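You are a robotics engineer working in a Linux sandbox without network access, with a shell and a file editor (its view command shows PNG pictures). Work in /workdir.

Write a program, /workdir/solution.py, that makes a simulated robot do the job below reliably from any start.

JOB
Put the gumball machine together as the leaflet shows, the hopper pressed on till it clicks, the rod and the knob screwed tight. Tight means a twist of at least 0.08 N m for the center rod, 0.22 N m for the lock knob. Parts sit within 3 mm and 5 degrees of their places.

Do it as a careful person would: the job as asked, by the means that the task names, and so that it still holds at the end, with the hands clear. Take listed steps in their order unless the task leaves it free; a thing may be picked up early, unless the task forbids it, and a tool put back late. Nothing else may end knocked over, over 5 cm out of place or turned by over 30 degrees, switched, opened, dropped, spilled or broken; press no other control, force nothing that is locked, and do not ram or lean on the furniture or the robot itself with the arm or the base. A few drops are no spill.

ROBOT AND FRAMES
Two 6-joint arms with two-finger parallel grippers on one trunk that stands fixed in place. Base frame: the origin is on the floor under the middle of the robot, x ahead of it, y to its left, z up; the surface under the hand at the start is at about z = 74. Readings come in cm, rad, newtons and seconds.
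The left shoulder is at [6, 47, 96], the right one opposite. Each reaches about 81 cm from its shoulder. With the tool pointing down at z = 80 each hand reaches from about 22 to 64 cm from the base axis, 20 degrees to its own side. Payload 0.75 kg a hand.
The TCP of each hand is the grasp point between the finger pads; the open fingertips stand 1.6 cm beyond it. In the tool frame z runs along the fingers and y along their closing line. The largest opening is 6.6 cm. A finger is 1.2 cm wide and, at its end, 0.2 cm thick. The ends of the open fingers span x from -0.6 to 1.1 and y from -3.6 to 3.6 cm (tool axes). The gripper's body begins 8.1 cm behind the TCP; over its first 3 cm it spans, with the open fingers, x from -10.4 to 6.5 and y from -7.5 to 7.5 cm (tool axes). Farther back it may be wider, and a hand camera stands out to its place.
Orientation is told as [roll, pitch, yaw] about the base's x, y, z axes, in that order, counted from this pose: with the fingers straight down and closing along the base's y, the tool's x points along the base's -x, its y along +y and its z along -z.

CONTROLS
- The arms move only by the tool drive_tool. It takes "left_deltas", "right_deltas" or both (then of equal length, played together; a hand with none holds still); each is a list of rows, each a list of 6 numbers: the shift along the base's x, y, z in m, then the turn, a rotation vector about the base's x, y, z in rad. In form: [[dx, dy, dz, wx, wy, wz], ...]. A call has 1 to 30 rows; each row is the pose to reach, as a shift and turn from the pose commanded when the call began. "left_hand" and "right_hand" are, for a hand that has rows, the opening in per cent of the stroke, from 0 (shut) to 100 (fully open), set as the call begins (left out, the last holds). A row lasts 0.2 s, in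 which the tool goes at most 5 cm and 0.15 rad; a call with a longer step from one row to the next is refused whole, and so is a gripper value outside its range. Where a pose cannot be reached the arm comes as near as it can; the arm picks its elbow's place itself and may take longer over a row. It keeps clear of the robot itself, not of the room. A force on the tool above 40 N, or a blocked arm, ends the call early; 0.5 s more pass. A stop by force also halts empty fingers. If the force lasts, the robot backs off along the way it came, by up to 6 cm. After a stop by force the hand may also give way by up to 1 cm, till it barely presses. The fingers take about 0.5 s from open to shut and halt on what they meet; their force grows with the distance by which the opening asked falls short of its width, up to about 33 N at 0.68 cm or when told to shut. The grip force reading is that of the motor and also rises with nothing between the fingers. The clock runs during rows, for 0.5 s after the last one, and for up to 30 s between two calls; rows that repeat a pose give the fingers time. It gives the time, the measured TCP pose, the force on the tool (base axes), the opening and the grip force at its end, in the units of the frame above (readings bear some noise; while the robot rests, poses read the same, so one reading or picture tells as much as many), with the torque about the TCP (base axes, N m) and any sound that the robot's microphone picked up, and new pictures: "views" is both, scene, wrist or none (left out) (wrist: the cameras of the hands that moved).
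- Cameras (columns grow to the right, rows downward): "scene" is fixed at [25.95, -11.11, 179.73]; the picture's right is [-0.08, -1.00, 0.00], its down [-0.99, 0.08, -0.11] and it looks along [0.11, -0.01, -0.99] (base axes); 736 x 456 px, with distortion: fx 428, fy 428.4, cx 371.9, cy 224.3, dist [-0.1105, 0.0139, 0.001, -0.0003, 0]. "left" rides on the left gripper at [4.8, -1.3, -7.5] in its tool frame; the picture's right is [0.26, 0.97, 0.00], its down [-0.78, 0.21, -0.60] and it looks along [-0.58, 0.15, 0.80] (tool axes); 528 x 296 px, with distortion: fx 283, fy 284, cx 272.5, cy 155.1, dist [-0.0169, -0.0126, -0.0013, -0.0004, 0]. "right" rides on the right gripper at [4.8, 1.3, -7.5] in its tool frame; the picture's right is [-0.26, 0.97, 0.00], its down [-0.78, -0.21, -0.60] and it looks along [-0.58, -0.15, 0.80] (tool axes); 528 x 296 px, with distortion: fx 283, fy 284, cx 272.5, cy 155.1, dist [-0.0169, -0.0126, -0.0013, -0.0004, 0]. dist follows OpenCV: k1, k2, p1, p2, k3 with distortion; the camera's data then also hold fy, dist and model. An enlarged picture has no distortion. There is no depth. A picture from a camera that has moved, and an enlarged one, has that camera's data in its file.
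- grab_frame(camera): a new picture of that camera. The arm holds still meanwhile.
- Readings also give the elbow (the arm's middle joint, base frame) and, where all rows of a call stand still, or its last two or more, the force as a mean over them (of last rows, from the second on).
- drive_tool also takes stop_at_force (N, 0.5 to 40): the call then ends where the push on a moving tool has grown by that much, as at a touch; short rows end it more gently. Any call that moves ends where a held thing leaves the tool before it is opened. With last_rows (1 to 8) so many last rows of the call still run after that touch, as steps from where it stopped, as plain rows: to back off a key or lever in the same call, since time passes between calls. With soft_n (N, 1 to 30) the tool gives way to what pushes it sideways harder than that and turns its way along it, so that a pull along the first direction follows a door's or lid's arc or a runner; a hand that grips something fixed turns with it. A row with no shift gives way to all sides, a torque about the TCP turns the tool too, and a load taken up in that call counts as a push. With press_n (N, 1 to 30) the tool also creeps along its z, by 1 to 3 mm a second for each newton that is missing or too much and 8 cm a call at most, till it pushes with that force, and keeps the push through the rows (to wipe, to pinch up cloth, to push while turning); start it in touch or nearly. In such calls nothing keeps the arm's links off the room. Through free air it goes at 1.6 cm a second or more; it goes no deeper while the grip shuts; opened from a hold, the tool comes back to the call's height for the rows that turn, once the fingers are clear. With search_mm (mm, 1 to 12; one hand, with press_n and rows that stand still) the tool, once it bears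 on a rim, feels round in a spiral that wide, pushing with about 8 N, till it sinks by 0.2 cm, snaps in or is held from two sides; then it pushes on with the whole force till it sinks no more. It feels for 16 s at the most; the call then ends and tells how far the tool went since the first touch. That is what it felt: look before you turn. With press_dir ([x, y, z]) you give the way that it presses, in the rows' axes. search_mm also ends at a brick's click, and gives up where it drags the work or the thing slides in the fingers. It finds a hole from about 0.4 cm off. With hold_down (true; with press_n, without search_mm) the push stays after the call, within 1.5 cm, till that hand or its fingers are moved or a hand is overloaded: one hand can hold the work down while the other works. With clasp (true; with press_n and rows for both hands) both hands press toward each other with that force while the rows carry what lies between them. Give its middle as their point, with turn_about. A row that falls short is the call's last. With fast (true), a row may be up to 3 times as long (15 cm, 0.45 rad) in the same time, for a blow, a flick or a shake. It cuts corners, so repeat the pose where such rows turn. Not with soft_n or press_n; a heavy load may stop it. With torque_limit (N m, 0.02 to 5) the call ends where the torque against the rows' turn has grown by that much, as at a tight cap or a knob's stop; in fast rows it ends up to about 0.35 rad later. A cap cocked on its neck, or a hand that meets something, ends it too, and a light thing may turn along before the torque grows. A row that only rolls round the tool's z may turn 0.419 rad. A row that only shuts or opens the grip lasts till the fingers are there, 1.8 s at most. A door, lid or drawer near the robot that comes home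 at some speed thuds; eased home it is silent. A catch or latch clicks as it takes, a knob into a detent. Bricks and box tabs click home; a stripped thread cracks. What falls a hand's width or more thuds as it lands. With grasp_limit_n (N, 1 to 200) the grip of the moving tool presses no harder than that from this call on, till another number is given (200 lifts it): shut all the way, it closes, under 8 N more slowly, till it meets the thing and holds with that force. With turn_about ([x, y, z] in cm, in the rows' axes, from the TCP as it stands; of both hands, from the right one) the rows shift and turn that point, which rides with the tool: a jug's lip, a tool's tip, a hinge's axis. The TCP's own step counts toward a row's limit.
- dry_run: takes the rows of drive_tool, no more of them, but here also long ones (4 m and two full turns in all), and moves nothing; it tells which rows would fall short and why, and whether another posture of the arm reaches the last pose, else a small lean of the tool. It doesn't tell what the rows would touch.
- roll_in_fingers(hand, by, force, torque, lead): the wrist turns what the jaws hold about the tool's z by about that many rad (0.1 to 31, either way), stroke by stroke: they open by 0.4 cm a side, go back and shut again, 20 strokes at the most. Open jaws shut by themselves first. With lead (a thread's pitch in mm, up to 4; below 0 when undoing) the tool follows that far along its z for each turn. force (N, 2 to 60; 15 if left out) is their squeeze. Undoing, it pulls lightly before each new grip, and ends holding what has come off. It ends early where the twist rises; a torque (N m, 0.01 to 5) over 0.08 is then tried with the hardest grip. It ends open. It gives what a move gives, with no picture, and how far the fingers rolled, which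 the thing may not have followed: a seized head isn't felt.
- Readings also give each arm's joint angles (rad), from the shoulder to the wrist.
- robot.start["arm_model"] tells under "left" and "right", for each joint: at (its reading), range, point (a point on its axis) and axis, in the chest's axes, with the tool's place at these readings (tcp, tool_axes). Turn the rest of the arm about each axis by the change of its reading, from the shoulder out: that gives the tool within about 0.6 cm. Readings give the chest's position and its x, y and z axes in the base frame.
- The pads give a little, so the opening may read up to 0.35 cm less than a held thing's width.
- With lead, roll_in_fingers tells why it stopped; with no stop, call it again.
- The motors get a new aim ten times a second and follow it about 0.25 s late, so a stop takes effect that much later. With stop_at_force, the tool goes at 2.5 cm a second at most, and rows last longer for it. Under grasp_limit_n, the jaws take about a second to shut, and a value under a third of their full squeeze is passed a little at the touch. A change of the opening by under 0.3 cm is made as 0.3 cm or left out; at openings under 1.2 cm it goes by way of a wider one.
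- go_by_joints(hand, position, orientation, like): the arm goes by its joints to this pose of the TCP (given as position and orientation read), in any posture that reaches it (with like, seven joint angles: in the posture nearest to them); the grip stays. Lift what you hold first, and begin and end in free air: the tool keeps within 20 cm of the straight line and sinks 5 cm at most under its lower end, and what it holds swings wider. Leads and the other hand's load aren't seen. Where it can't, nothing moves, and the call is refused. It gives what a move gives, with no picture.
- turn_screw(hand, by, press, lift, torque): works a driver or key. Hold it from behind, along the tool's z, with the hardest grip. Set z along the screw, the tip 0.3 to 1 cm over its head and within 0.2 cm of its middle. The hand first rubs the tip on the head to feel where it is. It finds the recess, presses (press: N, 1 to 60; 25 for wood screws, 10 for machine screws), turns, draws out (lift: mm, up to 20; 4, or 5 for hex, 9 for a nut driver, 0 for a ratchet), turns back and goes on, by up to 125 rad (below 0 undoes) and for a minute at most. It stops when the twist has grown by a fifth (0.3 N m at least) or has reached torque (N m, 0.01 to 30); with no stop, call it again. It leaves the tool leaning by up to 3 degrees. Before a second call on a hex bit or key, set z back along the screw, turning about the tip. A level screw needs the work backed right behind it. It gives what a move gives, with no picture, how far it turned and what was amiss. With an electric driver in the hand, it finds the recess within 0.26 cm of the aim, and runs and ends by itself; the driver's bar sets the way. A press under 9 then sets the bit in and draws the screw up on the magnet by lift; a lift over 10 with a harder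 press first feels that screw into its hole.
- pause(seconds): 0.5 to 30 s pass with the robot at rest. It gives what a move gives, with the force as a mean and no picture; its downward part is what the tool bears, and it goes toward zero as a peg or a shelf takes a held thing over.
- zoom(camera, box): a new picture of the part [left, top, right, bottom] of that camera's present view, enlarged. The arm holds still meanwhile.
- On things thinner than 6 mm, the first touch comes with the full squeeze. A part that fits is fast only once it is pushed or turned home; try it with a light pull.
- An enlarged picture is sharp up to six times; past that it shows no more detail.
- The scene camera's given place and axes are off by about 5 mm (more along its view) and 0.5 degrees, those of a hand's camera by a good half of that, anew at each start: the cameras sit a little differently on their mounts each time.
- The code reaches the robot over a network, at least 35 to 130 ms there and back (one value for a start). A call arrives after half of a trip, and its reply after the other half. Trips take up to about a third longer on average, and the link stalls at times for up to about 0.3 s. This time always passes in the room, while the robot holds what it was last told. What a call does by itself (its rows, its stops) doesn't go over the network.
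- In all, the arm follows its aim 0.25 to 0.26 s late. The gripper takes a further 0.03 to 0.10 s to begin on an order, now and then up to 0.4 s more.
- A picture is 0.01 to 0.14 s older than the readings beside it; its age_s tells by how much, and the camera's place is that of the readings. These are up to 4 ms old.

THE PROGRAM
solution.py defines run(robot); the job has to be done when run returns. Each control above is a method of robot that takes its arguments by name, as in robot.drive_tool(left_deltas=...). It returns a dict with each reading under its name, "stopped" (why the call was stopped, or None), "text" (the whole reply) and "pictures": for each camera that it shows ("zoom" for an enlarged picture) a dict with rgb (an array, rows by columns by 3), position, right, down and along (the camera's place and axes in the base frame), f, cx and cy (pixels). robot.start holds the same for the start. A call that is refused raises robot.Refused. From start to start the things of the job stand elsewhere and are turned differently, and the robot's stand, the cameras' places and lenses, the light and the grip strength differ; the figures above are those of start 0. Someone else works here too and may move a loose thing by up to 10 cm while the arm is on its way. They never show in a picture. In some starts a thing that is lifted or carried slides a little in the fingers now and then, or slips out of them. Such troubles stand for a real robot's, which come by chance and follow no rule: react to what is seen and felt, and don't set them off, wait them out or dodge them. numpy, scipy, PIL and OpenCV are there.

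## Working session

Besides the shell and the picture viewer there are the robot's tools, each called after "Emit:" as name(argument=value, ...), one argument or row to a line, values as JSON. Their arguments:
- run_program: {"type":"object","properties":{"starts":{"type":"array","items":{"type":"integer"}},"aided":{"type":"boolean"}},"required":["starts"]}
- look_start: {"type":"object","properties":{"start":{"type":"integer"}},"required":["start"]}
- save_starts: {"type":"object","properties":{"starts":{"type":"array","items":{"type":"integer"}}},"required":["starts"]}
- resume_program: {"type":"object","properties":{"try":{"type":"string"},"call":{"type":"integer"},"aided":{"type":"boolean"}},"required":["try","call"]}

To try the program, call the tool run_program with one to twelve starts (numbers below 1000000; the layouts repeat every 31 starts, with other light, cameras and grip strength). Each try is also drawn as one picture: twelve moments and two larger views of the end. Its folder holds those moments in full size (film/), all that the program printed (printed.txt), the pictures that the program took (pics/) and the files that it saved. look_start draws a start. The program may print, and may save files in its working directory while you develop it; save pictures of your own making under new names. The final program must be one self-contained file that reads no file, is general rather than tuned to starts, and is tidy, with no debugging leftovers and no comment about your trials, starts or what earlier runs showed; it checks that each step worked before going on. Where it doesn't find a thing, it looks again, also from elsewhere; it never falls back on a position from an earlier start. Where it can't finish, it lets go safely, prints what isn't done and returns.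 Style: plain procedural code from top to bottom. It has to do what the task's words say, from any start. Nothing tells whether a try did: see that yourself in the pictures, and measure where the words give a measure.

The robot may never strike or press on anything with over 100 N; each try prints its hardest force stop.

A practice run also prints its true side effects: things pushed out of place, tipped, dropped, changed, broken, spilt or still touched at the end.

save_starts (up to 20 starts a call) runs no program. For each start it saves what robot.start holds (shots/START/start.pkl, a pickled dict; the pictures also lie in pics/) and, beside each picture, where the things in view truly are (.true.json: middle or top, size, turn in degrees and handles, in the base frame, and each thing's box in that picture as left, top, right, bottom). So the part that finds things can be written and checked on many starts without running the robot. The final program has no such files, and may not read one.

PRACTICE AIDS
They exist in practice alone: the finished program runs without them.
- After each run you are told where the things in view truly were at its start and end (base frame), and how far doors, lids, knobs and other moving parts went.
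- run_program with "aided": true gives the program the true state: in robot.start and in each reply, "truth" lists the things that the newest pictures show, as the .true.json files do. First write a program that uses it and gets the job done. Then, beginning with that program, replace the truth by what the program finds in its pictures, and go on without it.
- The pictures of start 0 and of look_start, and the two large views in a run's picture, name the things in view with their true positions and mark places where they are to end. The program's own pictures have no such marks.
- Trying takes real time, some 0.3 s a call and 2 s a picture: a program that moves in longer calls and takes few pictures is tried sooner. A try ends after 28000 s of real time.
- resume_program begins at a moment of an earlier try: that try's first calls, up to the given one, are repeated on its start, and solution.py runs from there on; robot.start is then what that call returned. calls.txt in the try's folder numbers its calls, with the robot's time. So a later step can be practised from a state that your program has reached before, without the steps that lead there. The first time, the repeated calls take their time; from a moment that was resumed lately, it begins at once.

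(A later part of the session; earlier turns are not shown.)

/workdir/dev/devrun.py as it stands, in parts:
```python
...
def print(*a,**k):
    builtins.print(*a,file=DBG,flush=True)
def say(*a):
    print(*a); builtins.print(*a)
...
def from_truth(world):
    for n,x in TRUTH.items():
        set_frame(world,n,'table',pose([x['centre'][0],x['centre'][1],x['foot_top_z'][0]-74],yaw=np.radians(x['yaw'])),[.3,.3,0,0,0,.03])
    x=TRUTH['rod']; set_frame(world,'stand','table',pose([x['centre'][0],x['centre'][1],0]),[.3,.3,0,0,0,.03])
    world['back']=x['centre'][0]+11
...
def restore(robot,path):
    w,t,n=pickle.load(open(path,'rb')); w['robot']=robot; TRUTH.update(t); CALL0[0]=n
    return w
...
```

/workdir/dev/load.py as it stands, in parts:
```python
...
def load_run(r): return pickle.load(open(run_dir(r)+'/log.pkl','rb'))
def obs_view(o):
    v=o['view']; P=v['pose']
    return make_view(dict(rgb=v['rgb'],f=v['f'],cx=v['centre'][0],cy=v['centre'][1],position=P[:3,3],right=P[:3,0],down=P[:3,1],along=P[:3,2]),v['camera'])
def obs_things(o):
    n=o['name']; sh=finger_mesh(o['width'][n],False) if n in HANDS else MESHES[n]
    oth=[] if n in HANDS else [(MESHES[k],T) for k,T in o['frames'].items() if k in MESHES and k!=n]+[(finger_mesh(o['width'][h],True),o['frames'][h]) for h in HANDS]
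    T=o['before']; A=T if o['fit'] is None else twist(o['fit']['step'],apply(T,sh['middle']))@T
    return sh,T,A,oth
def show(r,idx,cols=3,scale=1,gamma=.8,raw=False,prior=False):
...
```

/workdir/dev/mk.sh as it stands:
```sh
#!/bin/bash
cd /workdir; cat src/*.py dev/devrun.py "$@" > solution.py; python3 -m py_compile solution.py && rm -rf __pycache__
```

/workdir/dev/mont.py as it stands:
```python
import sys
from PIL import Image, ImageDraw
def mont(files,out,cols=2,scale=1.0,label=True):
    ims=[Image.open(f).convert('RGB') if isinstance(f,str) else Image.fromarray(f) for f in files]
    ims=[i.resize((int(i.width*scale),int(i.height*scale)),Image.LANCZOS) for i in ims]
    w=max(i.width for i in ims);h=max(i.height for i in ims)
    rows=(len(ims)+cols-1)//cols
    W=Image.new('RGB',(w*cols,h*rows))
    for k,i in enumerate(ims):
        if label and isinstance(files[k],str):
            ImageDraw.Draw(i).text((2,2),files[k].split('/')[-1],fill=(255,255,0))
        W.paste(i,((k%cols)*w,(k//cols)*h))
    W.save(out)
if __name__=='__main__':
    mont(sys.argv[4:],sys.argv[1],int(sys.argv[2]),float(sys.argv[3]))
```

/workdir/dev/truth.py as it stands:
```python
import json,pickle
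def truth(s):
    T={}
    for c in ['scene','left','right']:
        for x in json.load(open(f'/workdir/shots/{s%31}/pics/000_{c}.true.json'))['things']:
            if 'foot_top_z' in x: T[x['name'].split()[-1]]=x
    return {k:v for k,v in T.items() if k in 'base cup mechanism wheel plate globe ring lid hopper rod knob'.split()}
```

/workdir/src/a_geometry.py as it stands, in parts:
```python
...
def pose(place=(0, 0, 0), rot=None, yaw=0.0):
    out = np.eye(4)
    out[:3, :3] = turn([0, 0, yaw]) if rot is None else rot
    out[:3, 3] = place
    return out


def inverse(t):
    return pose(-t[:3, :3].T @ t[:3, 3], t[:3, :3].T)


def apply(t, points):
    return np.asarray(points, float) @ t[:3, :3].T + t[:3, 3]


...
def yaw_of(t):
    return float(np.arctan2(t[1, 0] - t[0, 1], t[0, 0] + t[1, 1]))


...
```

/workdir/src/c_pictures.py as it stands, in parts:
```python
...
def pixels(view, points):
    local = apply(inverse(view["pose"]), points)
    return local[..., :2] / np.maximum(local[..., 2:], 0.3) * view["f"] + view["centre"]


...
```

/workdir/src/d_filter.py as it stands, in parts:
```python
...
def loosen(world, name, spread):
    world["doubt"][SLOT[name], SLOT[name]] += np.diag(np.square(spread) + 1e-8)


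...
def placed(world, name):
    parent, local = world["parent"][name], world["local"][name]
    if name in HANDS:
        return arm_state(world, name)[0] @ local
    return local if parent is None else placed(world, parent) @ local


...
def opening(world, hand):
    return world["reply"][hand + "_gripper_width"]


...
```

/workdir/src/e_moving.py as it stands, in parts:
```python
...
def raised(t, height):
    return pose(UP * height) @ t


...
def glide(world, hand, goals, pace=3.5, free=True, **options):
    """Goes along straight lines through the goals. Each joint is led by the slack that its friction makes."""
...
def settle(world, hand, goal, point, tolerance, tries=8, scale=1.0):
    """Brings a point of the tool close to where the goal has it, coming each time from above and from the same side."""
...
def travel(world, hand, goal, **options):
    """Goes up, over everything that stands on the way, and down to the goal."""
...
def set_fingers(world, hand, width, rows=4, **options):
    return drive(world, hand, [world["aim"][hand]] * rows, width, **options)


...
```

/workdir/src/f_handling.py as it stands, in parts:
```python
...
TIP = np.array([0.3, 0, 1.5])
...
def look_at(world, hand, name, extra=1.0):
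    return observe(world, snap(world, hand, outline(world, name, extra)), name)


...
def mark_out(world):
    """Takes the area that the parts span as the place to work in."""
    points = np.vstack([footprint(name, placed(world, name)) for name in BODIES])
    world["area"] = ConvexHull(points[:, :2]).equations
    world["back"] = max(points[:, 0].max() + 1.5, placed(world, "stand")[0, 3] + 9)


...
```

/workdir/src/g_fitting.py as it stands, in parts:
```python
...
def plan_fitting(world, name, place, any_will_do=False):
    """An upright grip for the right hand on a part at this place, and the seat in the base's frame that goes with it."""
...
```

Emit:
resume_program(
  try="013_start8",
  call=316,
  aided=true,
)

```text
start 8: the program ran to its end; ended at 474 s after 3 calls; force stops 0; side effects: none; picture: runs/015_start8/film.png
truly, at the start (base frame, cm): machine base middle [46.7, -16.3, 78.5], turned -91.0 degrees; coin cup middle [35.6, -6.9, 75.9], turned -178.0 degrees; coin mechanism middle [29.0, 11.3, 76.2], turned -101.0 degrees; candy wheel middle [63.8, -5.4, 75.2], turned -75.0 degrees; brush plate middle [53.9, 8.7, 74.8], turned 17.0 degrees; globe middle [56.4, -44.5, 78.8], turned 139.0 degrees; sealing ring middle [32.3, -23.5, 74.6], turned -44.0 degrees; machine lid middle [39.2, -41.7, 75.5], turned 56.0 degrees; hopper middle [41.8, 9.2, 76.5], turned 164.0 degrees; center rod middle [58.3, -27.5, 79.9], turned 90.0 degrees; lock knob middle [60.7, -13.8, 75.0], turned -14.0 degrees
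truly, at the end (base frame, cm): machine base middle [46.8, -16.3, 78.5], turned -91.0 degrees; coin mechanism middle [41.7, -16.2, 80.7], turned -91.0 degrees; candy wheel middle [46.8, -16.3, 84.9], turned -91.0 degrees; brush plate middle [46.6, -16.4, 85.3], turned -92.0 degrees; globe middle [56.4, -44.5, 78.8], turned 139.0 degrees; sealing ring middle [32.3, -23.5, 74.6], turned -44.0 degrees; machine lid middle [39.2, -41.7, 75.5], turned 56.0 degrees; hopper middle [46.8, -16.3, 85.0], turned 89.0 degrees; center rod middle [58.3, -27.5, 79.9], turned 90.0 degrees; lock knob middle [60.7, -13.8, 75.0], turned -14.0 degrees; gumball machine leaflet middle [80.5, -12.8, 87.3], turned -88.0 degrees; price flag middle [68.8, 39.0, 78.8], turned -90.0 degrees
/workdir/runs/015_start8 True
 "solution.py", line 1146, in run
    try: main(Proxy(robot))
         ~~~~^^^^^^^^^^^^^^
  File "solution.py", line 1203, in main
    world=resumed(robot)
  File "solution.py", line 1197, in resumed
    robot.start=dict(r,pictures=pics); world=new_world(robot)
                                             ~~~~~~~~~^^^^^^^
  File "solution.py", line 495, in new_world
    world["read"][hand] = read_pose(start, hand)
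                          ~~~~~~~~~^^^^^^^^^^^^^
  File "solution.py", line 109, in read_pose
    return pose(reply[hand + "_position"], Rotation.from_euler("xyz", reply[hand + "_orientation"]).as_matrix() @ DOWN)
                ~~~~~^^^^^^^^^^^^^^^^^^^^
KeyError: 'left_position'
```

```bash
cd /workdir && sed -i 's/robot.start=dict(r,pictures=pics)/robot.start=dict(robot.start,pictures=pics)/' dev/x4.py && dev/mk.sh dev/xlib.py dev/x4.py && echo built
```

```text
built
```

Emit:
resume_program(
  try="013_start8",
  call=316,
  aided=true,
)

```text
start 8: the program ran to its end; ended at 485 s after 7 calls; force stops 0; side effects: none; picture: runs/016_start8/film.png
truly, at the start (base frame, cm): machine base middle [46.7, -16.3, 78.5], turned -91.0 degrees; coin cup middle [35.6, -6.9, 75.9], turned -178.0 degrees; coin mechanism middle [29.0, 11.3, 76.2], turned -101.0 degrees; candy wheel middle [63.8, -5.4, 75.2], turned -75.0 degrees; brush plate middle [53.9, 8.7, 74.8], turned 17.0 degrees; globe middle [56.4, -44.5, 78.8], turned 139.0 degrees; sealing ring middle [32.3, -23.5, 74.6], turned -44.0 degrees; machine lid middle [39.2, -41.7, 75.5], turned 56.0 degrees; hopper middle [41.8, 9.2, 76.5], turned 164.0 degrees; center rod middle [58.3, -27.5, 79.9], turned 90.0 degrees; lock knob middle [60.7, -13.8, 75.0], turned -14.0 degrees
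truly, at the end (base frame, cm): machine base middle [46.8, -16.3, 78.5], turned -91.0 degrees; coin mechanism middle [41.7, -16.2, 80.7], turned -91.0 degrees; candy wheel middle [46.8, -16.3, 84.9], turned -91.0 degrees; brush plate middle [46.6, -16.4, 85.3], turned -92.0 degrees; globe middle [56.4, -44.5, 78.8], turned 139.0 degrees; sealing ring middle [32.3, -23.5, 74.6], turned -44.0 degrees; machine lid middle [39.2, -41.7, 75.5], turned 56.0 degrees; hopper middle [46.8, -16.3, 85.0], turned 89.0 degrees; center rod middle [58.3, -27.5, 79.9], turned 90.0 degrees; lock knob middle [60.7, -13.8, 75.0], turned -14.0 degrees; green lead middle [36.0, -66.5, 74.3]; green plug middle [46.7, -61.3, 74.6], turned -90.0 degrees; green plug middle [46.7, -71.7, 74.6], turned -90.0 degrees; green tray middle [51.6, 44.5, 75.4], turned -90.0 degrees; blue plug middle [46.8, -78.3, 74.6], turned -90.0 degrees
/workdir/runs/016_start8 True
Traceback (most recent call last):
  File "solution.py", line 1146, in run
    try: main(Proxy(robot))
         ~~~~^^^^^^^^^^^^^^
  File "solution.py", line 1205, in main
    call(world,'grab_frame',camera='scene'); from_truth(world); mark_out(world)
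                                                                ~~~~~~~~^^^^^^^
  File "solution.py", line 964, in mark_out
    points = np.vstack([footprint(name, placed(world, name)) for name in BODIES])
                                        ~~~~~~^^^^^^^^^^^^^
  File "solution.py", line 526, in placed
    parent, local = world["parent"][name], world["local"][name]
                    ~~~~~~~~~~~~~~~^^^^^^
KeyError: 'cup'
```

```bash
cd /workdir && python3 - <<'E'
p='dev/x4.py'; s=open(p).read()
s=s.replace("from_truth(world); mark_out(world)","TRUTH['cup']=TRUTH['base']; from_truth(world); mark_out(world)")
open(p,'w').write(s)
E
dev/mk.sh dev/xlib.py dev/x4.py && echo built
```

```text
built
```

Emit:
resume_program(
  try="013_start8",
  call=316,
  aided=true,
)

```text
start 8: the program ran to its end; ended at 640 s after 108 calls; force stops 0; side effects: none; picture: runs/017_start8/film.png
truly, at the start (base frame, cm): machine base middle [46.7, -16.3, 78.5], turned -91.0 degrees; coin cup middle [35.6, -6.9, 75.9], turned -178.0 degrees; coin mechanism middle [29.0, 11.3, 76.2], turned -101.0 degrees; candy wheel middle [63.8, -5.4, 75.2], turned -75.0 degrees; brush plate middle [53.9, 8.7, 74.8], turned 17.0 degrees; globe middle [56.4, -44.5, 78.8], turned 139.0 degrees; sealing ring middle [32.3, -23.5, 74.6], turned -44.0 degrees; machine lid middle [39.2, -41.7, 75.5], turned 56.0 degrees; hopper middle [41.8, 9.2, 76.5], turned 164.0 degrees; center rod middle [58.3, -27.5, 79.9], turned 90.0 degrees; lock knob middle [60.7, -13.8, 75.0], turned -14.0 degrees
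truly, at the end (base frame, cm): machine base middle [46.8, -16.3, 78.5], turned -91.0 degrees; coin mechanism middle [41.7, -16.2, 80.7], turned -91.0 degrees; candy wheel middle [46.8, -16.3, 84.9], turned -91.0 degrees; brush plate middle [46.6, -16.4, 85.3], turned -92.0 degrees; globe middle [56.4, -44.5, 78.8], turned 139.0 degrees; sealing ring middle [32.3, -23.5, 74.6], turned -44.0 degrees; machine lid middle [39.2, -41.7, 75.5], turned 56.0 degrees; hopper middle [46.8, -16.3, 85.0], turned 89.0 degrees; center rod middle [59.8, -11.9, 74.8], turned -84.0 degrees; lock knob middle [60.9, -13.9, 75.0], turned -13.0 degrees; gumball machine leaflet middle [80.5, -12.8, 87.3], turned -88.0 degrees; price flag middle [68.8, 39.0, 78.8], turned -90.0 degrees; green tray middle [51.6, 44.5, 75.4], turned -90.0 degrees
/workdir/runs/017_start8 True
```

```bash
cd /workdir && cut -c1-210 runs/017_start8/dbg.txt | sed -n '1,200p' | grep -v "obs.* \(cup\|mechanism\|wheel\|plate\) "
```

```text
/workdir/runs/017_start8 True
   obs0 #9 left left n173 m0.76 s2 [-0.6 -3.2 -1.   0.   0.2 -0.3]
   obs1 #11 left left n174 m0.85 s1 [ 0.  0.  0.  0.  0. -0.]
   obs2 #14 right right n175 m0.86 s2 [ 2.9 -1.7 -2.3  0.3  0.1 -0.1]
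   obs3 #16 right right n177 m0.75 s1 [ 0.1  0.  -0.1  0.   0.   0. ]
   obs4 #20 left base n334 m0.49 s3 [ 4.6  8.7 -6.  -0.5  2.3  2.3]
   obs5 #21 left base n277 m0.51 s5 [ 0.4 -0.1 -0.1 -0.  -0.  -0. ]
   obs8 #21 left hopper n205 m0.63 s4 [0.4 0.1 0.4 0.2 0.3 0.2]
   obs11 #25 right base n281 m0.59 s8 [-6.5 -5.6 -9.3  0.8  2.  -1.8]
   obs12 #26 right base n196 m0.56 s3 [ 0.1  0.   0.4  0.2 -0.1  0. ]
   obs15 #26 right hopper n321 m0.60 s9 [-1.2  0.2  2.1  0.1 -0.2  0.1]
   obs18 #29 right rod n305 m0.44 s4 [ 4.   0.3 -1.4  0.1 -0.4 -1.5]
   obs19 #30 right stand n319 m0.36 s1 [ 3.1 -2.3  0.  -0.1 -0.1  0.2]
   obs20 #32 right rod n329 m0.45 s6 [ 1.1  1.6  0.3  0.5 -0.1 -0.5]
   obs21 #33 right stand n327 m0.30 s7 [ 0.5 -0.9  0.2 -0.1 -0.2 -0.2]
   obs22 #35 right rod n329 m0.44 s7 [ 0.9  2.1 -0.1  0.4  0.2 -0.8]
   obs23 #36 right stand n326 m0.23 s12 [ 1.4  0.1 -0.2  0.2 -0.3 -0. ]
   obs24 #39 right globe n493 m0.42 s5 [ 1.9  1.9  1.4  0.   0.2 -0.1]
   obs25 #41 right globe n488 m0.42 s3 [ 0.2 -0.2  0.9  0.   0.1 -0.1]
   obs26 #43 right globe n490 m0.45 s2 [ 0.8 -0.   0.5  0.1  0.1 -0.2]
   obs27 #46 right ring n337 m0.64 s1 [ 2.4 -1.4 -0.5 -0.   0.1  0.1]
   obs28 #48 right ring n327 m0.63 s0 [-0.1  0.1 -0.3 -0.   0.1  0.1]
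   obs29 #50 right ring n333 m0.58 s0 [ 0.3  0.4 -0.1 -0.  -0.  -0. ]
   obs30 #53 right lid n405 m0.66 s13 [ 2.4  1.1  2.7 -0.5 -0.2  0.1]
   obs31 #55 right lid n405 m0.65 s7 [-0.6 -1.4  1.3 -0.1 -0.3  0. ]
   obs32 #57 right lid n405 m0.61 s12 [ 1.3 -1.2  1.7  0.3 -0.3  0.1]
   obs33 #59 right knob n142 m0.61 s0 [ 1.7  0.  -0.2  0.   0.   0. ]
   obs34 #61 right knob n130 m0.60 s2 [-0.7  1.3  0.3  0.1  0.   0.2]
   obs35 #63 right knob n152 m0.58 s4 [ 0.5  2.2  1.2  0.2 -0.  -0.1]
CHECKPOINT a 380
   obs36 #66 right rod n242 m0.45 s6 [-0.3 -0.  -0.5  0.2  0.4 -0.7]
   obs37 #67 right rod n322 m0.42 s1 [ 0.1  0.1 -0.2  0.1 -0.1  0.2]
   obs38 #69 right rod n388 m0.35 s1 [0.2 0.1 0.  0.  0.1 0.3]
   pick miss [-2.  -1.8  4.4  0.2 -0.2  0.3]
   width 1.28
   obs39 #77 right rod n331 m0.51 s7 [ 0.4  4.6  1.6 -2.4 -1.5 -1.2]
   obs40 #78 right rod n343 m0.51 s1 [ 0.1  0.   0.   0.1 -0.2 -1. ]
   TRUE rod [58.3, -27.3, 83.0] 88.0 tilt 2 [77.5, 88.5] | est [ 58.59 -27.09  83.26] 85.3 tilt 2.8
   obs41 #81 left base n105 m0.66 s3 [-3.1  0.2 -0.7  0.2  0.6 -0.1]
   obs44 #81 left hopper n184 m0.66 s4 [ 0.5 -0.3 -0.6 -0.1  0.2 -0. ]
   obs47 #81 left rod n94 m0.65 s8 [-1.4  1.2 -0.9 -0.  -1.1  2.6]
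   obs48 #82 right rod n267 m0.48 s20 [ 1.2 -2.9  0.3  1.6  0.6  0.3]
   obs51 #82 right hopper n124 m0.67 s1 [-0.1  0.   0.   0.1 -0.1  0.3]
   obs54 #82 right base none
 hover [-6.4  5.2 35.7  3.7  2.3  3. ] true rel [-0.71  0.49] foot 15.7 yaw 137 tilt 7 base [46.8, -16.3] -91.0
   obs55 #87 left base n120 m0.66 s1 [-0.2 -0.2 -0.   0.   0.1  0. ]
   obs58 #87 left hopper n184 m0.67 s1 [ 0.1 -0.1 -0.1  0.   0.1 -0.1]
   obs61 #87 left rod n88 m0.50 s2 [ 0.1  0.2 -0.4  0.1 -0.3  0.6]
   obs62 #88 right rod n274 m0.50 s1 [ 0.1 -0.  -0.  -0.1  0.1 -0.4]
   obs65 #88 right hopper n130 m0.60 s1 [-0.1 -0.   0.  -0.  -0.   0.1]
   obs68 #88 right base none
 settled True [-0.3  0.1 15.9 -0.1 -0.1 -0. ] [ 0.3  0.8 15.1  0.1 -0.1  0.2] true rel [-0.31  0.39] foot 13.7 yaw 134 tilt 3 base [46.8, -16.3] -91.0
   obs69 #97 left base n133 m0.66 s0 [-0.1 -0.1  0.   0.   0.1 -0. ]
   obs72 #97 left hopper n184 m0.67 s1 [ 0.1 -0.1 -0.2  0.   0.  -0.1]
   obs75 #97 left rod n90 m0.46 s2 [ 0.1  0.3 -0.3  0.1 -0.1  0.7]
   obs76 #98 right rod n276 m0.50 s1 [ 0.1 -0.  -0.1 -0.1  0.1 -0.4]
   obs79 #98 right hopper n126 m0.60 s0 [-0.   0.  -0.  -0.  -0.   0.1]
   obs82 #98 right base none
 settled False [-1.8 -0.3 16.4  0.2  0.  -0. ] [-1.4  0.2 15.8  0.2 -0.   0.3] true rel [-0.51  0.29] foot 13.8 yaw 134 tilt 4 base [46.8, -16.3] -91.0
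CHECKPOINT b 415
   #100 drive_tool: heard: thud | stopped in row 5 (right hand): the held thing left the tool; the commanded pose is now the measured one
   obs83 #101 left base n128 m0.67 s0 [-0.  0.  0.  0.  0.  0.]
   obs86 #101 left hopper n184 m0.68 s1 [ 0.1 -0.  -0.1 -0.   0.  -0.1]
   obs89 #101 left rod n91 m0.27 s4 [-1.7 -0.4  0.5  0.1 -1.2  0.1]
   obs90 #102 right rod n114 m0.35 s4 [-0.1  1.2  0.1 -1.4 -0.3 -0. ]
 lowered to 1.0 [ 0.8  1.9  9.9  0.2 -0.1  0.1] [ 2.   1.4 10.1  1.7 -1.4  0.3] true rel [-4.63 12.92] foot -0.3 yaw 7 tilt 90 base [46.8, -16.3] -91.0 [-0.7, -0.3, 1.3]
   obs91 #104 left base n133 m0.71 s0 [0. 0. 0. 0. 0. 0.]
   obs94 #104 left hopper n182 m0.69 s1 [ 0.1 -0.  -0.1 -0.   0.  -0.1]
   obs97 #104 left rod n91 m0.33 s1 [ 0.3 -0.   0.1  0.  -0.2 -0.4]
   obs98 #105 right rod n93 m0.45 s3 [-0.2  1.4 -0.1 -0.7 -0.2 -0.4]
 lowered to 0.6 [-0.1 -0.5  5.3 -0.4  0.2 -0. ] [-0.7  0.3  5.   0.1 -0.5 -0.7] true rel [-4.63 12.92] foot -0.3 yaw 7 tilt 90 base [46.8, -16.3] -91.0 [-3.4, -1.9, 0.0]
   obs99 #107 left base n141 m0.67 s0 [ 0. -0.  0. -0.  0.  0.]
   obs102 #107 left hopper n183 m0.68 s0 [ 0.  -0.  -0.1  0.   0.  -0. ]
   obs105 #107 left rod n89 m0.29 s3 [-0.3 -0.  -0.  -0.   0.7  0.3]
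   obs106 #108 right rod n81 m0.40 s7 [-0.1 -1.  -0.4 -0.2  0.2 -0.4]
 lowered to 0.2 [ 0.3 -1.5  1.5 -0.5 -0.  -0.2] [ 2.2 -2.2  0.9 -1.3 -0.3 -0.2] true rel [-4.63 12.92] foot -0.3 yaw 7 tilt 90 base [46.8, -16.3] -91.0 [2.9, 2.3, 0.1]
cpu 7 calls 108
```

```bash
cd /workdir && cat > /tmp/s.py <<'E'
from load import *
show('017',[20,38,40,47,48,61,62,75,76],3,1.0)
E
PYTHONPATH=$PYTHONPATH:/workdir/dev python3 /tmp/s.py
```

```text
(no output)
```

View /tmp/a.png

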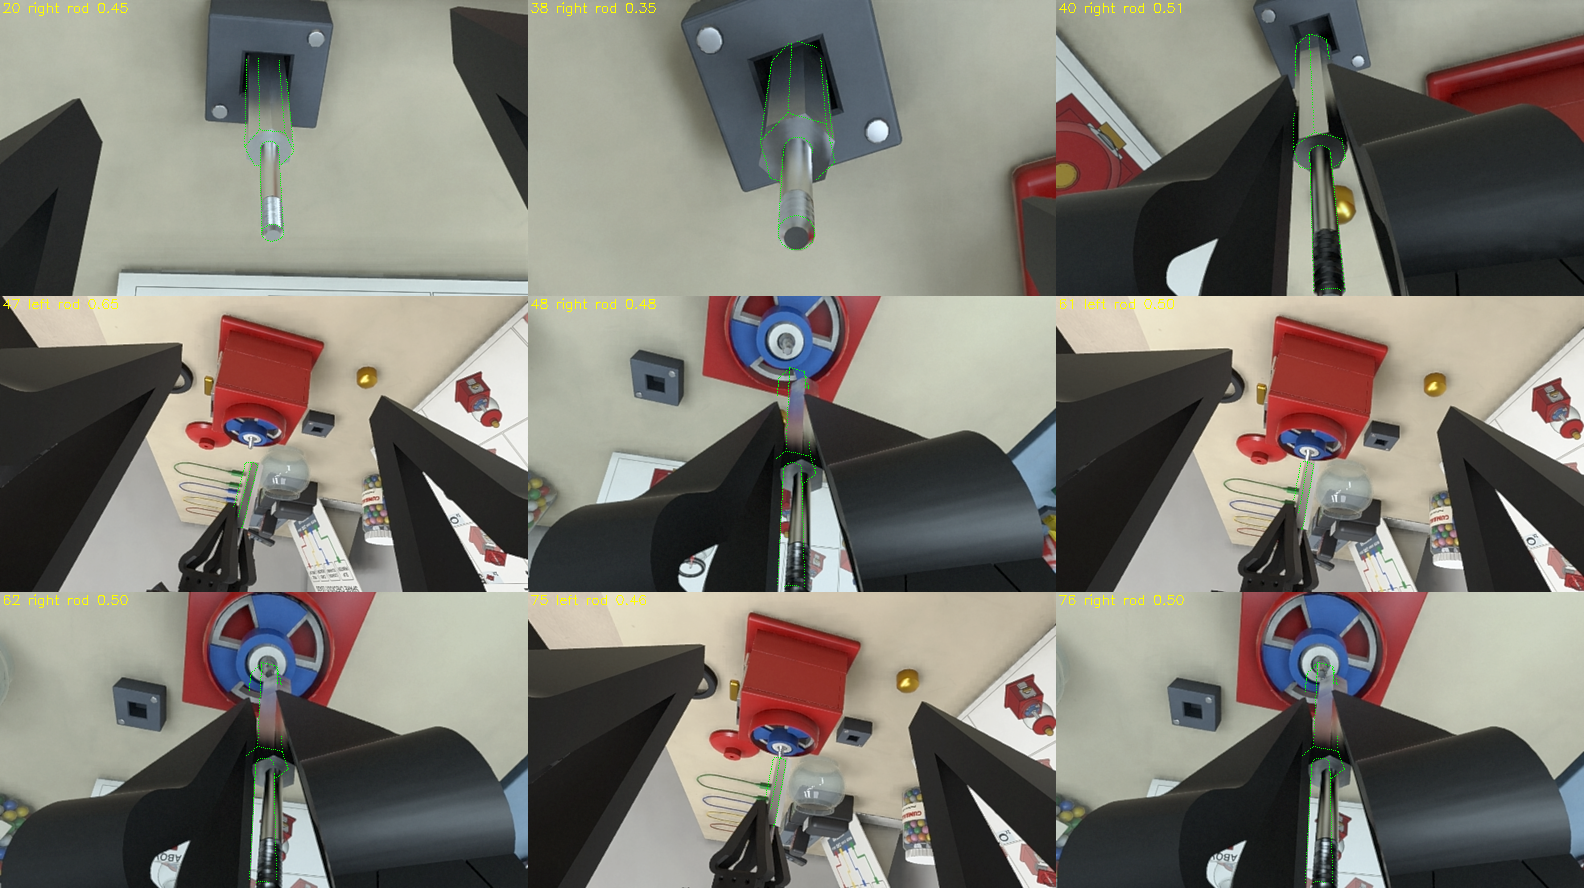

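```bash
cd /workdir && cat > dev/py <<'E'
#!/bin/bash
PYTHONPATH=$PYTHONPATH:/workdir/dev exec python3 "$@"
E
chmod +x dev/py; cat > /tmp/s.py <<'E'
from load import *
L=load_run('017'); O=L['obs']
for i in [38,39,40,47,48,61,62,75,76]:
    o=O[i]; sh,T,A,_=obs_things(o); l=inverse(o['frames']['right'])@A
    print(i,'foot',l[:3,3],'at tips',apply(l,[0,0,4.6]),'axis',l[:3,2],'x',l[:3,0],o['width']['right'])
for k,(n,kw,r) in enumerate(L['log']):
    if 68<k<101 and 'right_position' in r:
        t=[x for x in r['truth'] if 'rod' in x['name']] if isinstance(r.get('truth'),list) else None
        print(k+1,n,r['right_position'],r['right_gripper_width'],r['right_gripper_force'],r['right_ft_force'])
    if 68<k<101 and n=='zoom':
        t=r.get('truth'); t=t if isinstance(t,list) else t['things']
        print('    ',[(x['centre'],x['yaw'],x['tilt']) for x in t if 'rod' in x['name']])
ims=[O[i]['view']['rgb'] for i in (47,61,75)]
mont([im[140:296,170:330] for im in ims],'/tmp/a.png',3,3)
E
dev/py /tmp/s.py
```

```text
38 foot [ 0.33  0.25 14.52] at tips [0.32 0.21 9.92] axis [-0.   -0.01 -1.  ] x [-1. -0.  0.] 6.6
39 foot [-0.45 -0.16  6.3 ] at tips [-0.64 -0.05  1.7 ] axis [-0.04  0.02 -1.  ] x [-1.   -0.03  0.04] 1.3
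40 foot [-0.46 -0.19  6.31] at tips [-0.65 -0.07  1.71] axis [-0.04  0.03 -1.  ] x [-1.   -0.05  0.04] 1.3
47 foot [-0.49 -0.06  6.4 ] at tips [-0.6  0.1  1.8] axis [-0.02  0.03 -1.  ] x [-1.   -0.    0.02] 0.98
48 foot [-0.46 -0.29  6.29] at tips [-0.56 -0.28  1.69] axis [-0.02  0.   -1.  ] x [-1.    0.    0.02] 0.98
61 foot [-0.42 -0.24  6.31] at tips [-0.52 -0.24  1.71] axis [-0.02  0.   -1.  ] x [-1.    0.03  0.02] 0.98
62 foot [-0.4  -0.26  6.28] at tips [-0.52 -0.26  1.68] axis [-0.02  0.   -1.  ] x [-1.    0.02  0.02] 0.98
75 foot [-0.43 -0.24  6.29] at tips [-0.52 -0.24  1.69] axis [-0.02  0.   -1.  ] x [-1.    0.03  0.02] 0.98
76 foot [-0.4  -0.26  6.27] at tips [-0.51 -0.26  1.67] axis [-0.02  0.   -1.  ] x [-1.    0.02  0.02] 0.98
70 drive_tool [58.46, -27.52, 88.69] 3.6 0.1 [-0.3, -0.7, 0.3]
71 drive_tool [58.42, -28.02, 88.05] 3.6 0.0 [0.8, 0.1, 1.0]
72 drive_tool [58.23, -27.91, 87.96] 3.6 0.1 [-1.5, -0.3, -0.2]
73 drive_tool [58.33, -27.82, 88.29] 3.6 0.0 [-1.0, -0.5, 0.7]
74 drive_tool [58.16, -28.04, 80.78] 3.6 0.0 [0.5, 0.1, 0.9]
75 drive_tool [58.16, -28.08, 80.7] 1.28 32.5 [-2.7, -1.0, 4.4]
76 drive_tool [58.32, -28.16, 83.82] 1.3 33.2 [0.3, 0.0, -3.0]
     [([58.3, -27.3, 83.0], 88.0, 2)]
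     [([58.3, -27.3, 83.0], 88.0, 2)]
79 drive_tool [46.44, -16.48, 95.92] 0.98 33.0 [3.5, 2.9, -0.6]
80 drive_tool [46.37, -16.48, 96.01] 0.98 33.4 [2.5, 1.0, -1.6]
     [([47.3, -15.6, 95.3], 46.0, 7)]
     [([47.3, -15.6, 95.3], 46.0, 7)]
83 drive_tool [46.45, -16.87, 95.48] 0.98 32.8 [-3.9, -1.3, -0.8]
84 drive_tool [46.14, -17.26, 94.07] 0.98 33.5 [-0.9, -0.7, -0.1]
85 drive_tool [46.24, -16.74, 94.17] 0.98 32.9 [0.6, 0.7, -0.1]
86 drive_tool [46.29, -16.8, 94.08] 0.98 33.3 [-0.6, 0.2, 1.2]
     [([47.2, -16.0, 93.2], 43.0, 3)]
     [([47.2, -16.0, 93.2], 43.0, 3)]
89 drive_tool [46.3, -16.87, 93.98] 0.98 32.7 [-1.7, -0.5, 0.6]
90 drive_tool [46.34, -16.9, 94.47] 0.98 33.6 [-0.7, 0.7, 0.2]
91 drive_tool [46.29, -16.73, 94.27] 0.98 33.1 [0.5, 1.1, 0.4]
92 drive_tool [46.23, -16.96, 94.22] 0.98 33.0 [0.0, 0.8, 0.1]
93 drive_tool [46.11, -16.82, 94.23] 0.98 33.1 [1.1, -0.5, 0.1]
94 drive_tool [46.23, -16.78, 94.39] 0.98 33.0 [1.1, -0.3, 0.4]
95 drive_tool [46.17, -16.78, 94.07] 0.98 33.5 [-0.3, -0.2, -0.2]
96 drive_tool [46.21, -16.65, 94.17] 0.98 32.6 [1.1, 0.3, 0.5]
     [([47.1, -15.8, 93.3], 43.0, 4)]
     [([47.1, -15.8, 93.3], 43.0, 4)]
99 pause [46.23, -16.72, 94.1] 0.98 32.5 [-0.7, -0.8, -1.2]
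100 drive_tool [46.41, -16.9, 93.55] 0.0 26.2 [-0.7, -0.3, 1.3]
     [([60.2, -11.7, 75.8], 105.0, 85)]
```

View /tmp/a.png

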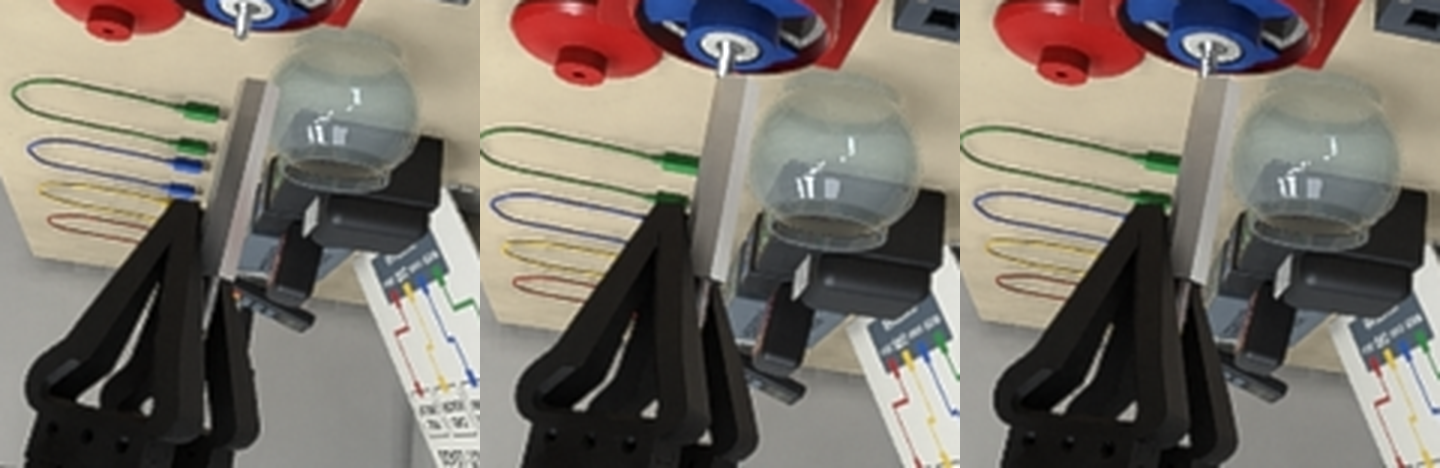

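```bash
cd /workdir && cat > dev/x5.py <<'E'
def main(robot):
    world=restore(robot,'/workdir/runs/017_start8/cp_a.pkl'); hand='right'; name='rod'
    grip,seat=plan_fitting(world,name,placed(world,name))
    travel(world,hand,raised(placed(world,name)@grip,8),width=5.0)
    R=(placed(world,name)@grip)[:3,:3]
    for z,xs in ((9.0,(0.3,-0.1,-0.4,-0.7,0.7,1.0,1.3)),(4.6,(0.3,0.6,0.0,-0.3))):
        for x in xs:
            look_at(world,hand,name)
            T=placed(world,name); goal=pose(apply(T,[0,0,z])-R@[x,0,1.5],R)
            glide(world,hand,[goal],pace=1.5); look_at(world,hand,name)
            T=placed(world,name); goal=pose(apply(T,[0,0,z])-R@[x,0,1.5],R)
            settle(world,hand,goal,TIP,.05,6); look_at(world,hand,name)
            a=apply(inverse(placed(world,hand))@placed(world,name),[0,0,z]); t0=TRUTH['rod']
            set_fingers(world,hand,0,6); w=opening(world,hand); loosen(world,name,[.15,.15,0,.04,.04,.2]); look_at(world,hand,name)
            b=apply(inverse(placed(world,hand))@placed(world,name),[0,0,z]); t1=TRUTH['rod']
            say(z,a,'->',b,'w',w,t0['centre'],t0['yaw'],t1['centre'],t1['yaw'],t1['tilt'])
            set_fingers(world,hand,5.0,4); loosen(world,name,[.15,.15,0,.04,.04,.2])
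E
dev/mk.sh dev/xlib.py dev/x5.py && echo built
```

```text
built
```

Emit:
resume_program(
  try="017_start8",
  call=380,
  aided=true,
)

```text
start 8: the program ran to its end; ended at 776 s after 139 calls; force stops 0; side effects: none; picture: runs/018_start8/film.png
truly, at the start (base frame, cm): machine base middle [46.7, -16.3, 78.5], turned -91.0 degrees; coin cup middle [35.6, -6.9, 75.9], turned -178.0 degrees; coin mechanism middle [29.0, 11.3, 76.2], turned -101.0 degrees; candy wheel middle [63.8, -5.4, 75.2], turned -75.0 degrees; brush plate middle [53.9, 8.7, 74.8], turned 17.0 degrees; globe middle [56.4, -44.5, 78.8], turned 139.0 degrees; sealing ring middle [32.3, -23.5, 74.6], turned -44.0 degrees; machine lid middle [39.2, -41.7, 75.5], turned 56.0 degrees; hopper middle [41.8, 9.2, 76.5], turned 164.0 degrees; center rod middle [58.3, -27.5, 79.9], turned 90.0 degrees; lock knob middle [60.7, -13.8, 75.0], turned -14.0 degrees
truly, at the end (base frame, cm): machine base middle [46.8, -16.3, 78.5], turned -91.0 degrees; coin mechanism middle [41.7, -16.2, 80.7], turned -91.0 degrees; candy wheel middle [46.8, -16.3, 84.9], turned -91.0 degrees; brush plate middle [46.6, -16.4, 85.3], turned -92.0 degrees; globe middle [56.4, -44.5, 78.8], turned 139.0 degrees; sealing ring middle [32.3, -23.5, 74.6], turned -44.0 degrees; machine lid middle [39.2, -41.7, 75.5], turned 56.0 degrees; hopper middle [46.8, -16.3, 85.0], turned 89.0 degrees; center rod middle [58.4, -27.5, 79.9], turned 80.0 degrees; lock knob middle [60.7, -13.8, 75.0], turned -14.0 degrees; gumball machine leaflet middle [80.5, -12.8, 87.3], turned -88.0 degrees; gumball refill jar middle [82.8, -49.0, 81.5], turned -102.0 degrees; green plug middle [46.7,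 -61.3, 74.6], turned -90.0 degrees; green tray middle [51.6, 44.5, 75.4], turned -90.0 degrees
9.0 [0.22 0.03 1.51] -> [0.1  0.1  1.37] w 0.47 [58.3, -27.5, 79.9] 90.0 [58.3, -27.5, 79.9] 90.0 0
9.0 [-0.16 -0.03  1.29] -> [-0.2  -0.01  1.11] w 0.47 [58.3, -27.5, 79.9] 90.0 [58.3, -27.5, 79.9] 90.0 0
9.0 [-0.45  0.05  1.58] -> [-0.51  0.16  1.24] w 0.37 [58.3, -27.5, 79.9] 90.0 [58.3, -27.5, 79.9] 90.0 0
9.0 [-0.48  0.16  1.51] -> [-0.6  -0.01  1.31] w 0.3 [58.3, -27.5, 79.9] 90.0 [58.4, -27.5, 79.9] 84.0 1
9.0 [ 0.6 -0.1  1.3] -> [0.58 0.07 1.1 ] w 0.47 [58.3, -27.5, 79.9] 84.0 [58.3, -27.5, 79.9] 84.0 0
9.0 [0.91 0.12 1.39] -> [0.89 0.01 1.38] w 0.48 [58.3, -27.5, 79.9] 84.0 [58.4, -27.5, 79.9] 84.0 0
9.0 [1.43 0.15 1.83] -> [1.49 0.   1.41] w 0.0 [58.3, -27.5, 79.9] 84.0 [58.3, -27.6, 79.9] 83.0 1
4.6 [ 0.12 -0.14  1.11] -> [ 0.12 -0.04  1.11] w 1.46 [58.4, -27.5, 79.9] 83.0 [58.3, -27.5, 79.9] 83.0 0
4.6 [0.67 0.16 1.56] -> [ 0.51 -0.04  1.43] w 1.46 [58.3, -27.5, 79.9] 83.0 [58.4, -27.5, 79.9] 83.0 1
4.6 [-0.05  0.06  1.59] -> [-0.09 -0.05  1.49] w 1.46 [58.3, -27.5, 79.9] 83.0 [58.4, -27.5, 79.9] 82.0 0
4.6 [-0.31  0.02  1.54] -> [-0.32 -0.07  1.43] w 1.46 [58.4, -27.5, 79.9] 82.0 [58.5, -27.5, 79.9] 80.0 1
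```

```bash
cd /workdir && cat > /tmp/s.py <<'E'
from load import *
O=load_run('017')['obs']; O2=load_run('018')['obs']
ims=[]
for o in [O[18],O[20],O[22],O[37],O[38],O2[2]]:
    v=obs_view(o); sh,T,A,oth=obs_things(o); c=pixels(v,apply(A,[0,0,7.0])).astype(int)
    im=cv2.resize(v['rgb'],None,fx=3,fy=3,interpolation=cv2.INTER_CUBIC)
    for p in pixels(v,apply(A,sh['points'][6:12])): cv2.circle(im,tuple((p*3+1).astype(int)),2,(0,255,0),-1)
    im=cv2.copyMakeBorder(im,220,220,220,220,0); c=c*3+220
    ims.append(im[c[1]-220:c[1]+220,c[0]-220:c[0]+220]); print(np.degrees(yaw_of(A)))
mont(ims,'/tmp/a.png',3,1)
E
dev/py /tmp/s.py
```

```text
88.5327266396168
87.90341477336715
87.10268094291901
87.34243494848025
87.56764191541838
88.5955848269283
```

View /tmp/a.png

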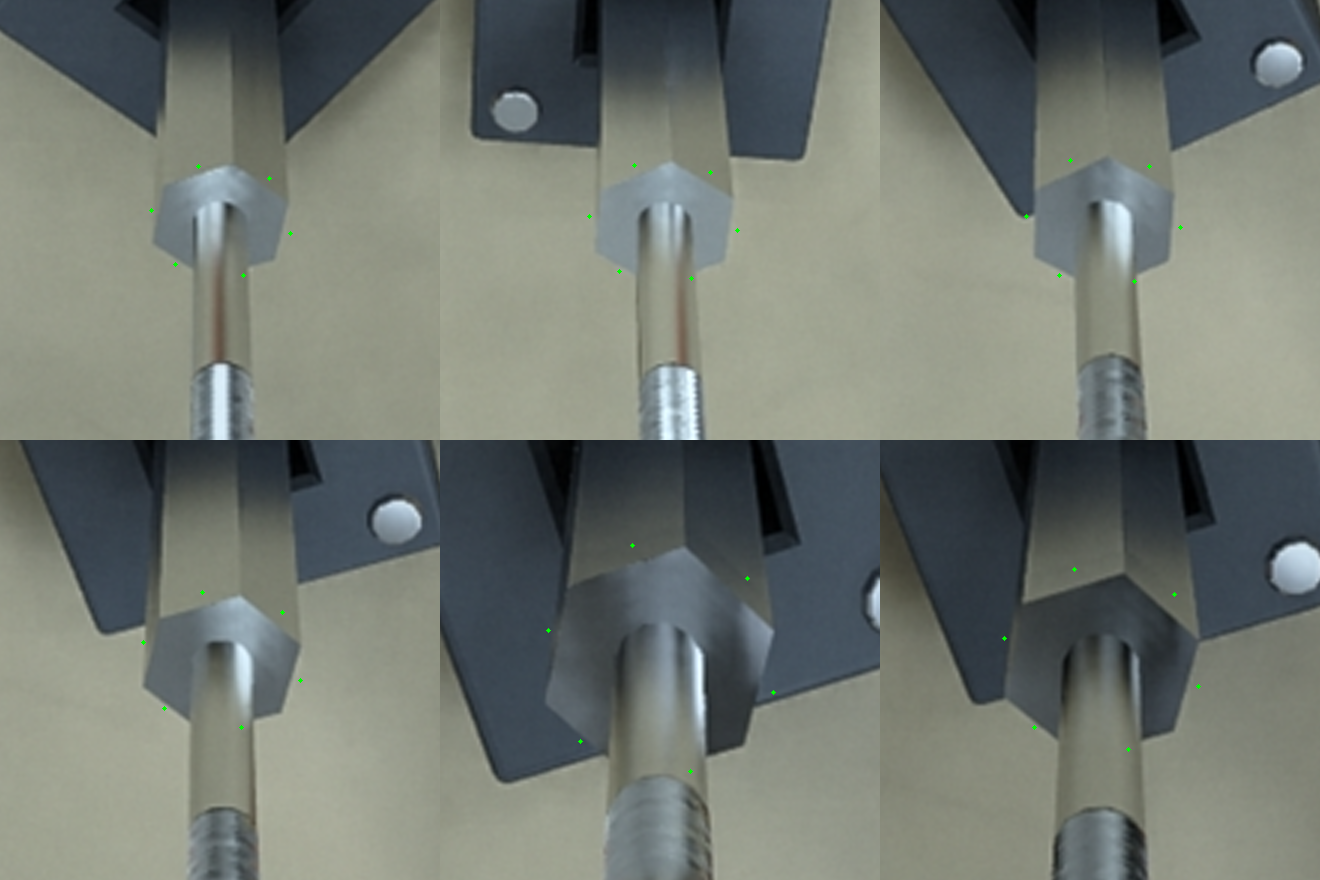

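```bash
cd /workdir && cat > /tmp/s.py <<'E'
from load import *
show('017',[24,25,26,27,28,30,31,33,34],3,1.0)
E
dev/py /tmp/s.py
```

```text
(no output)
```

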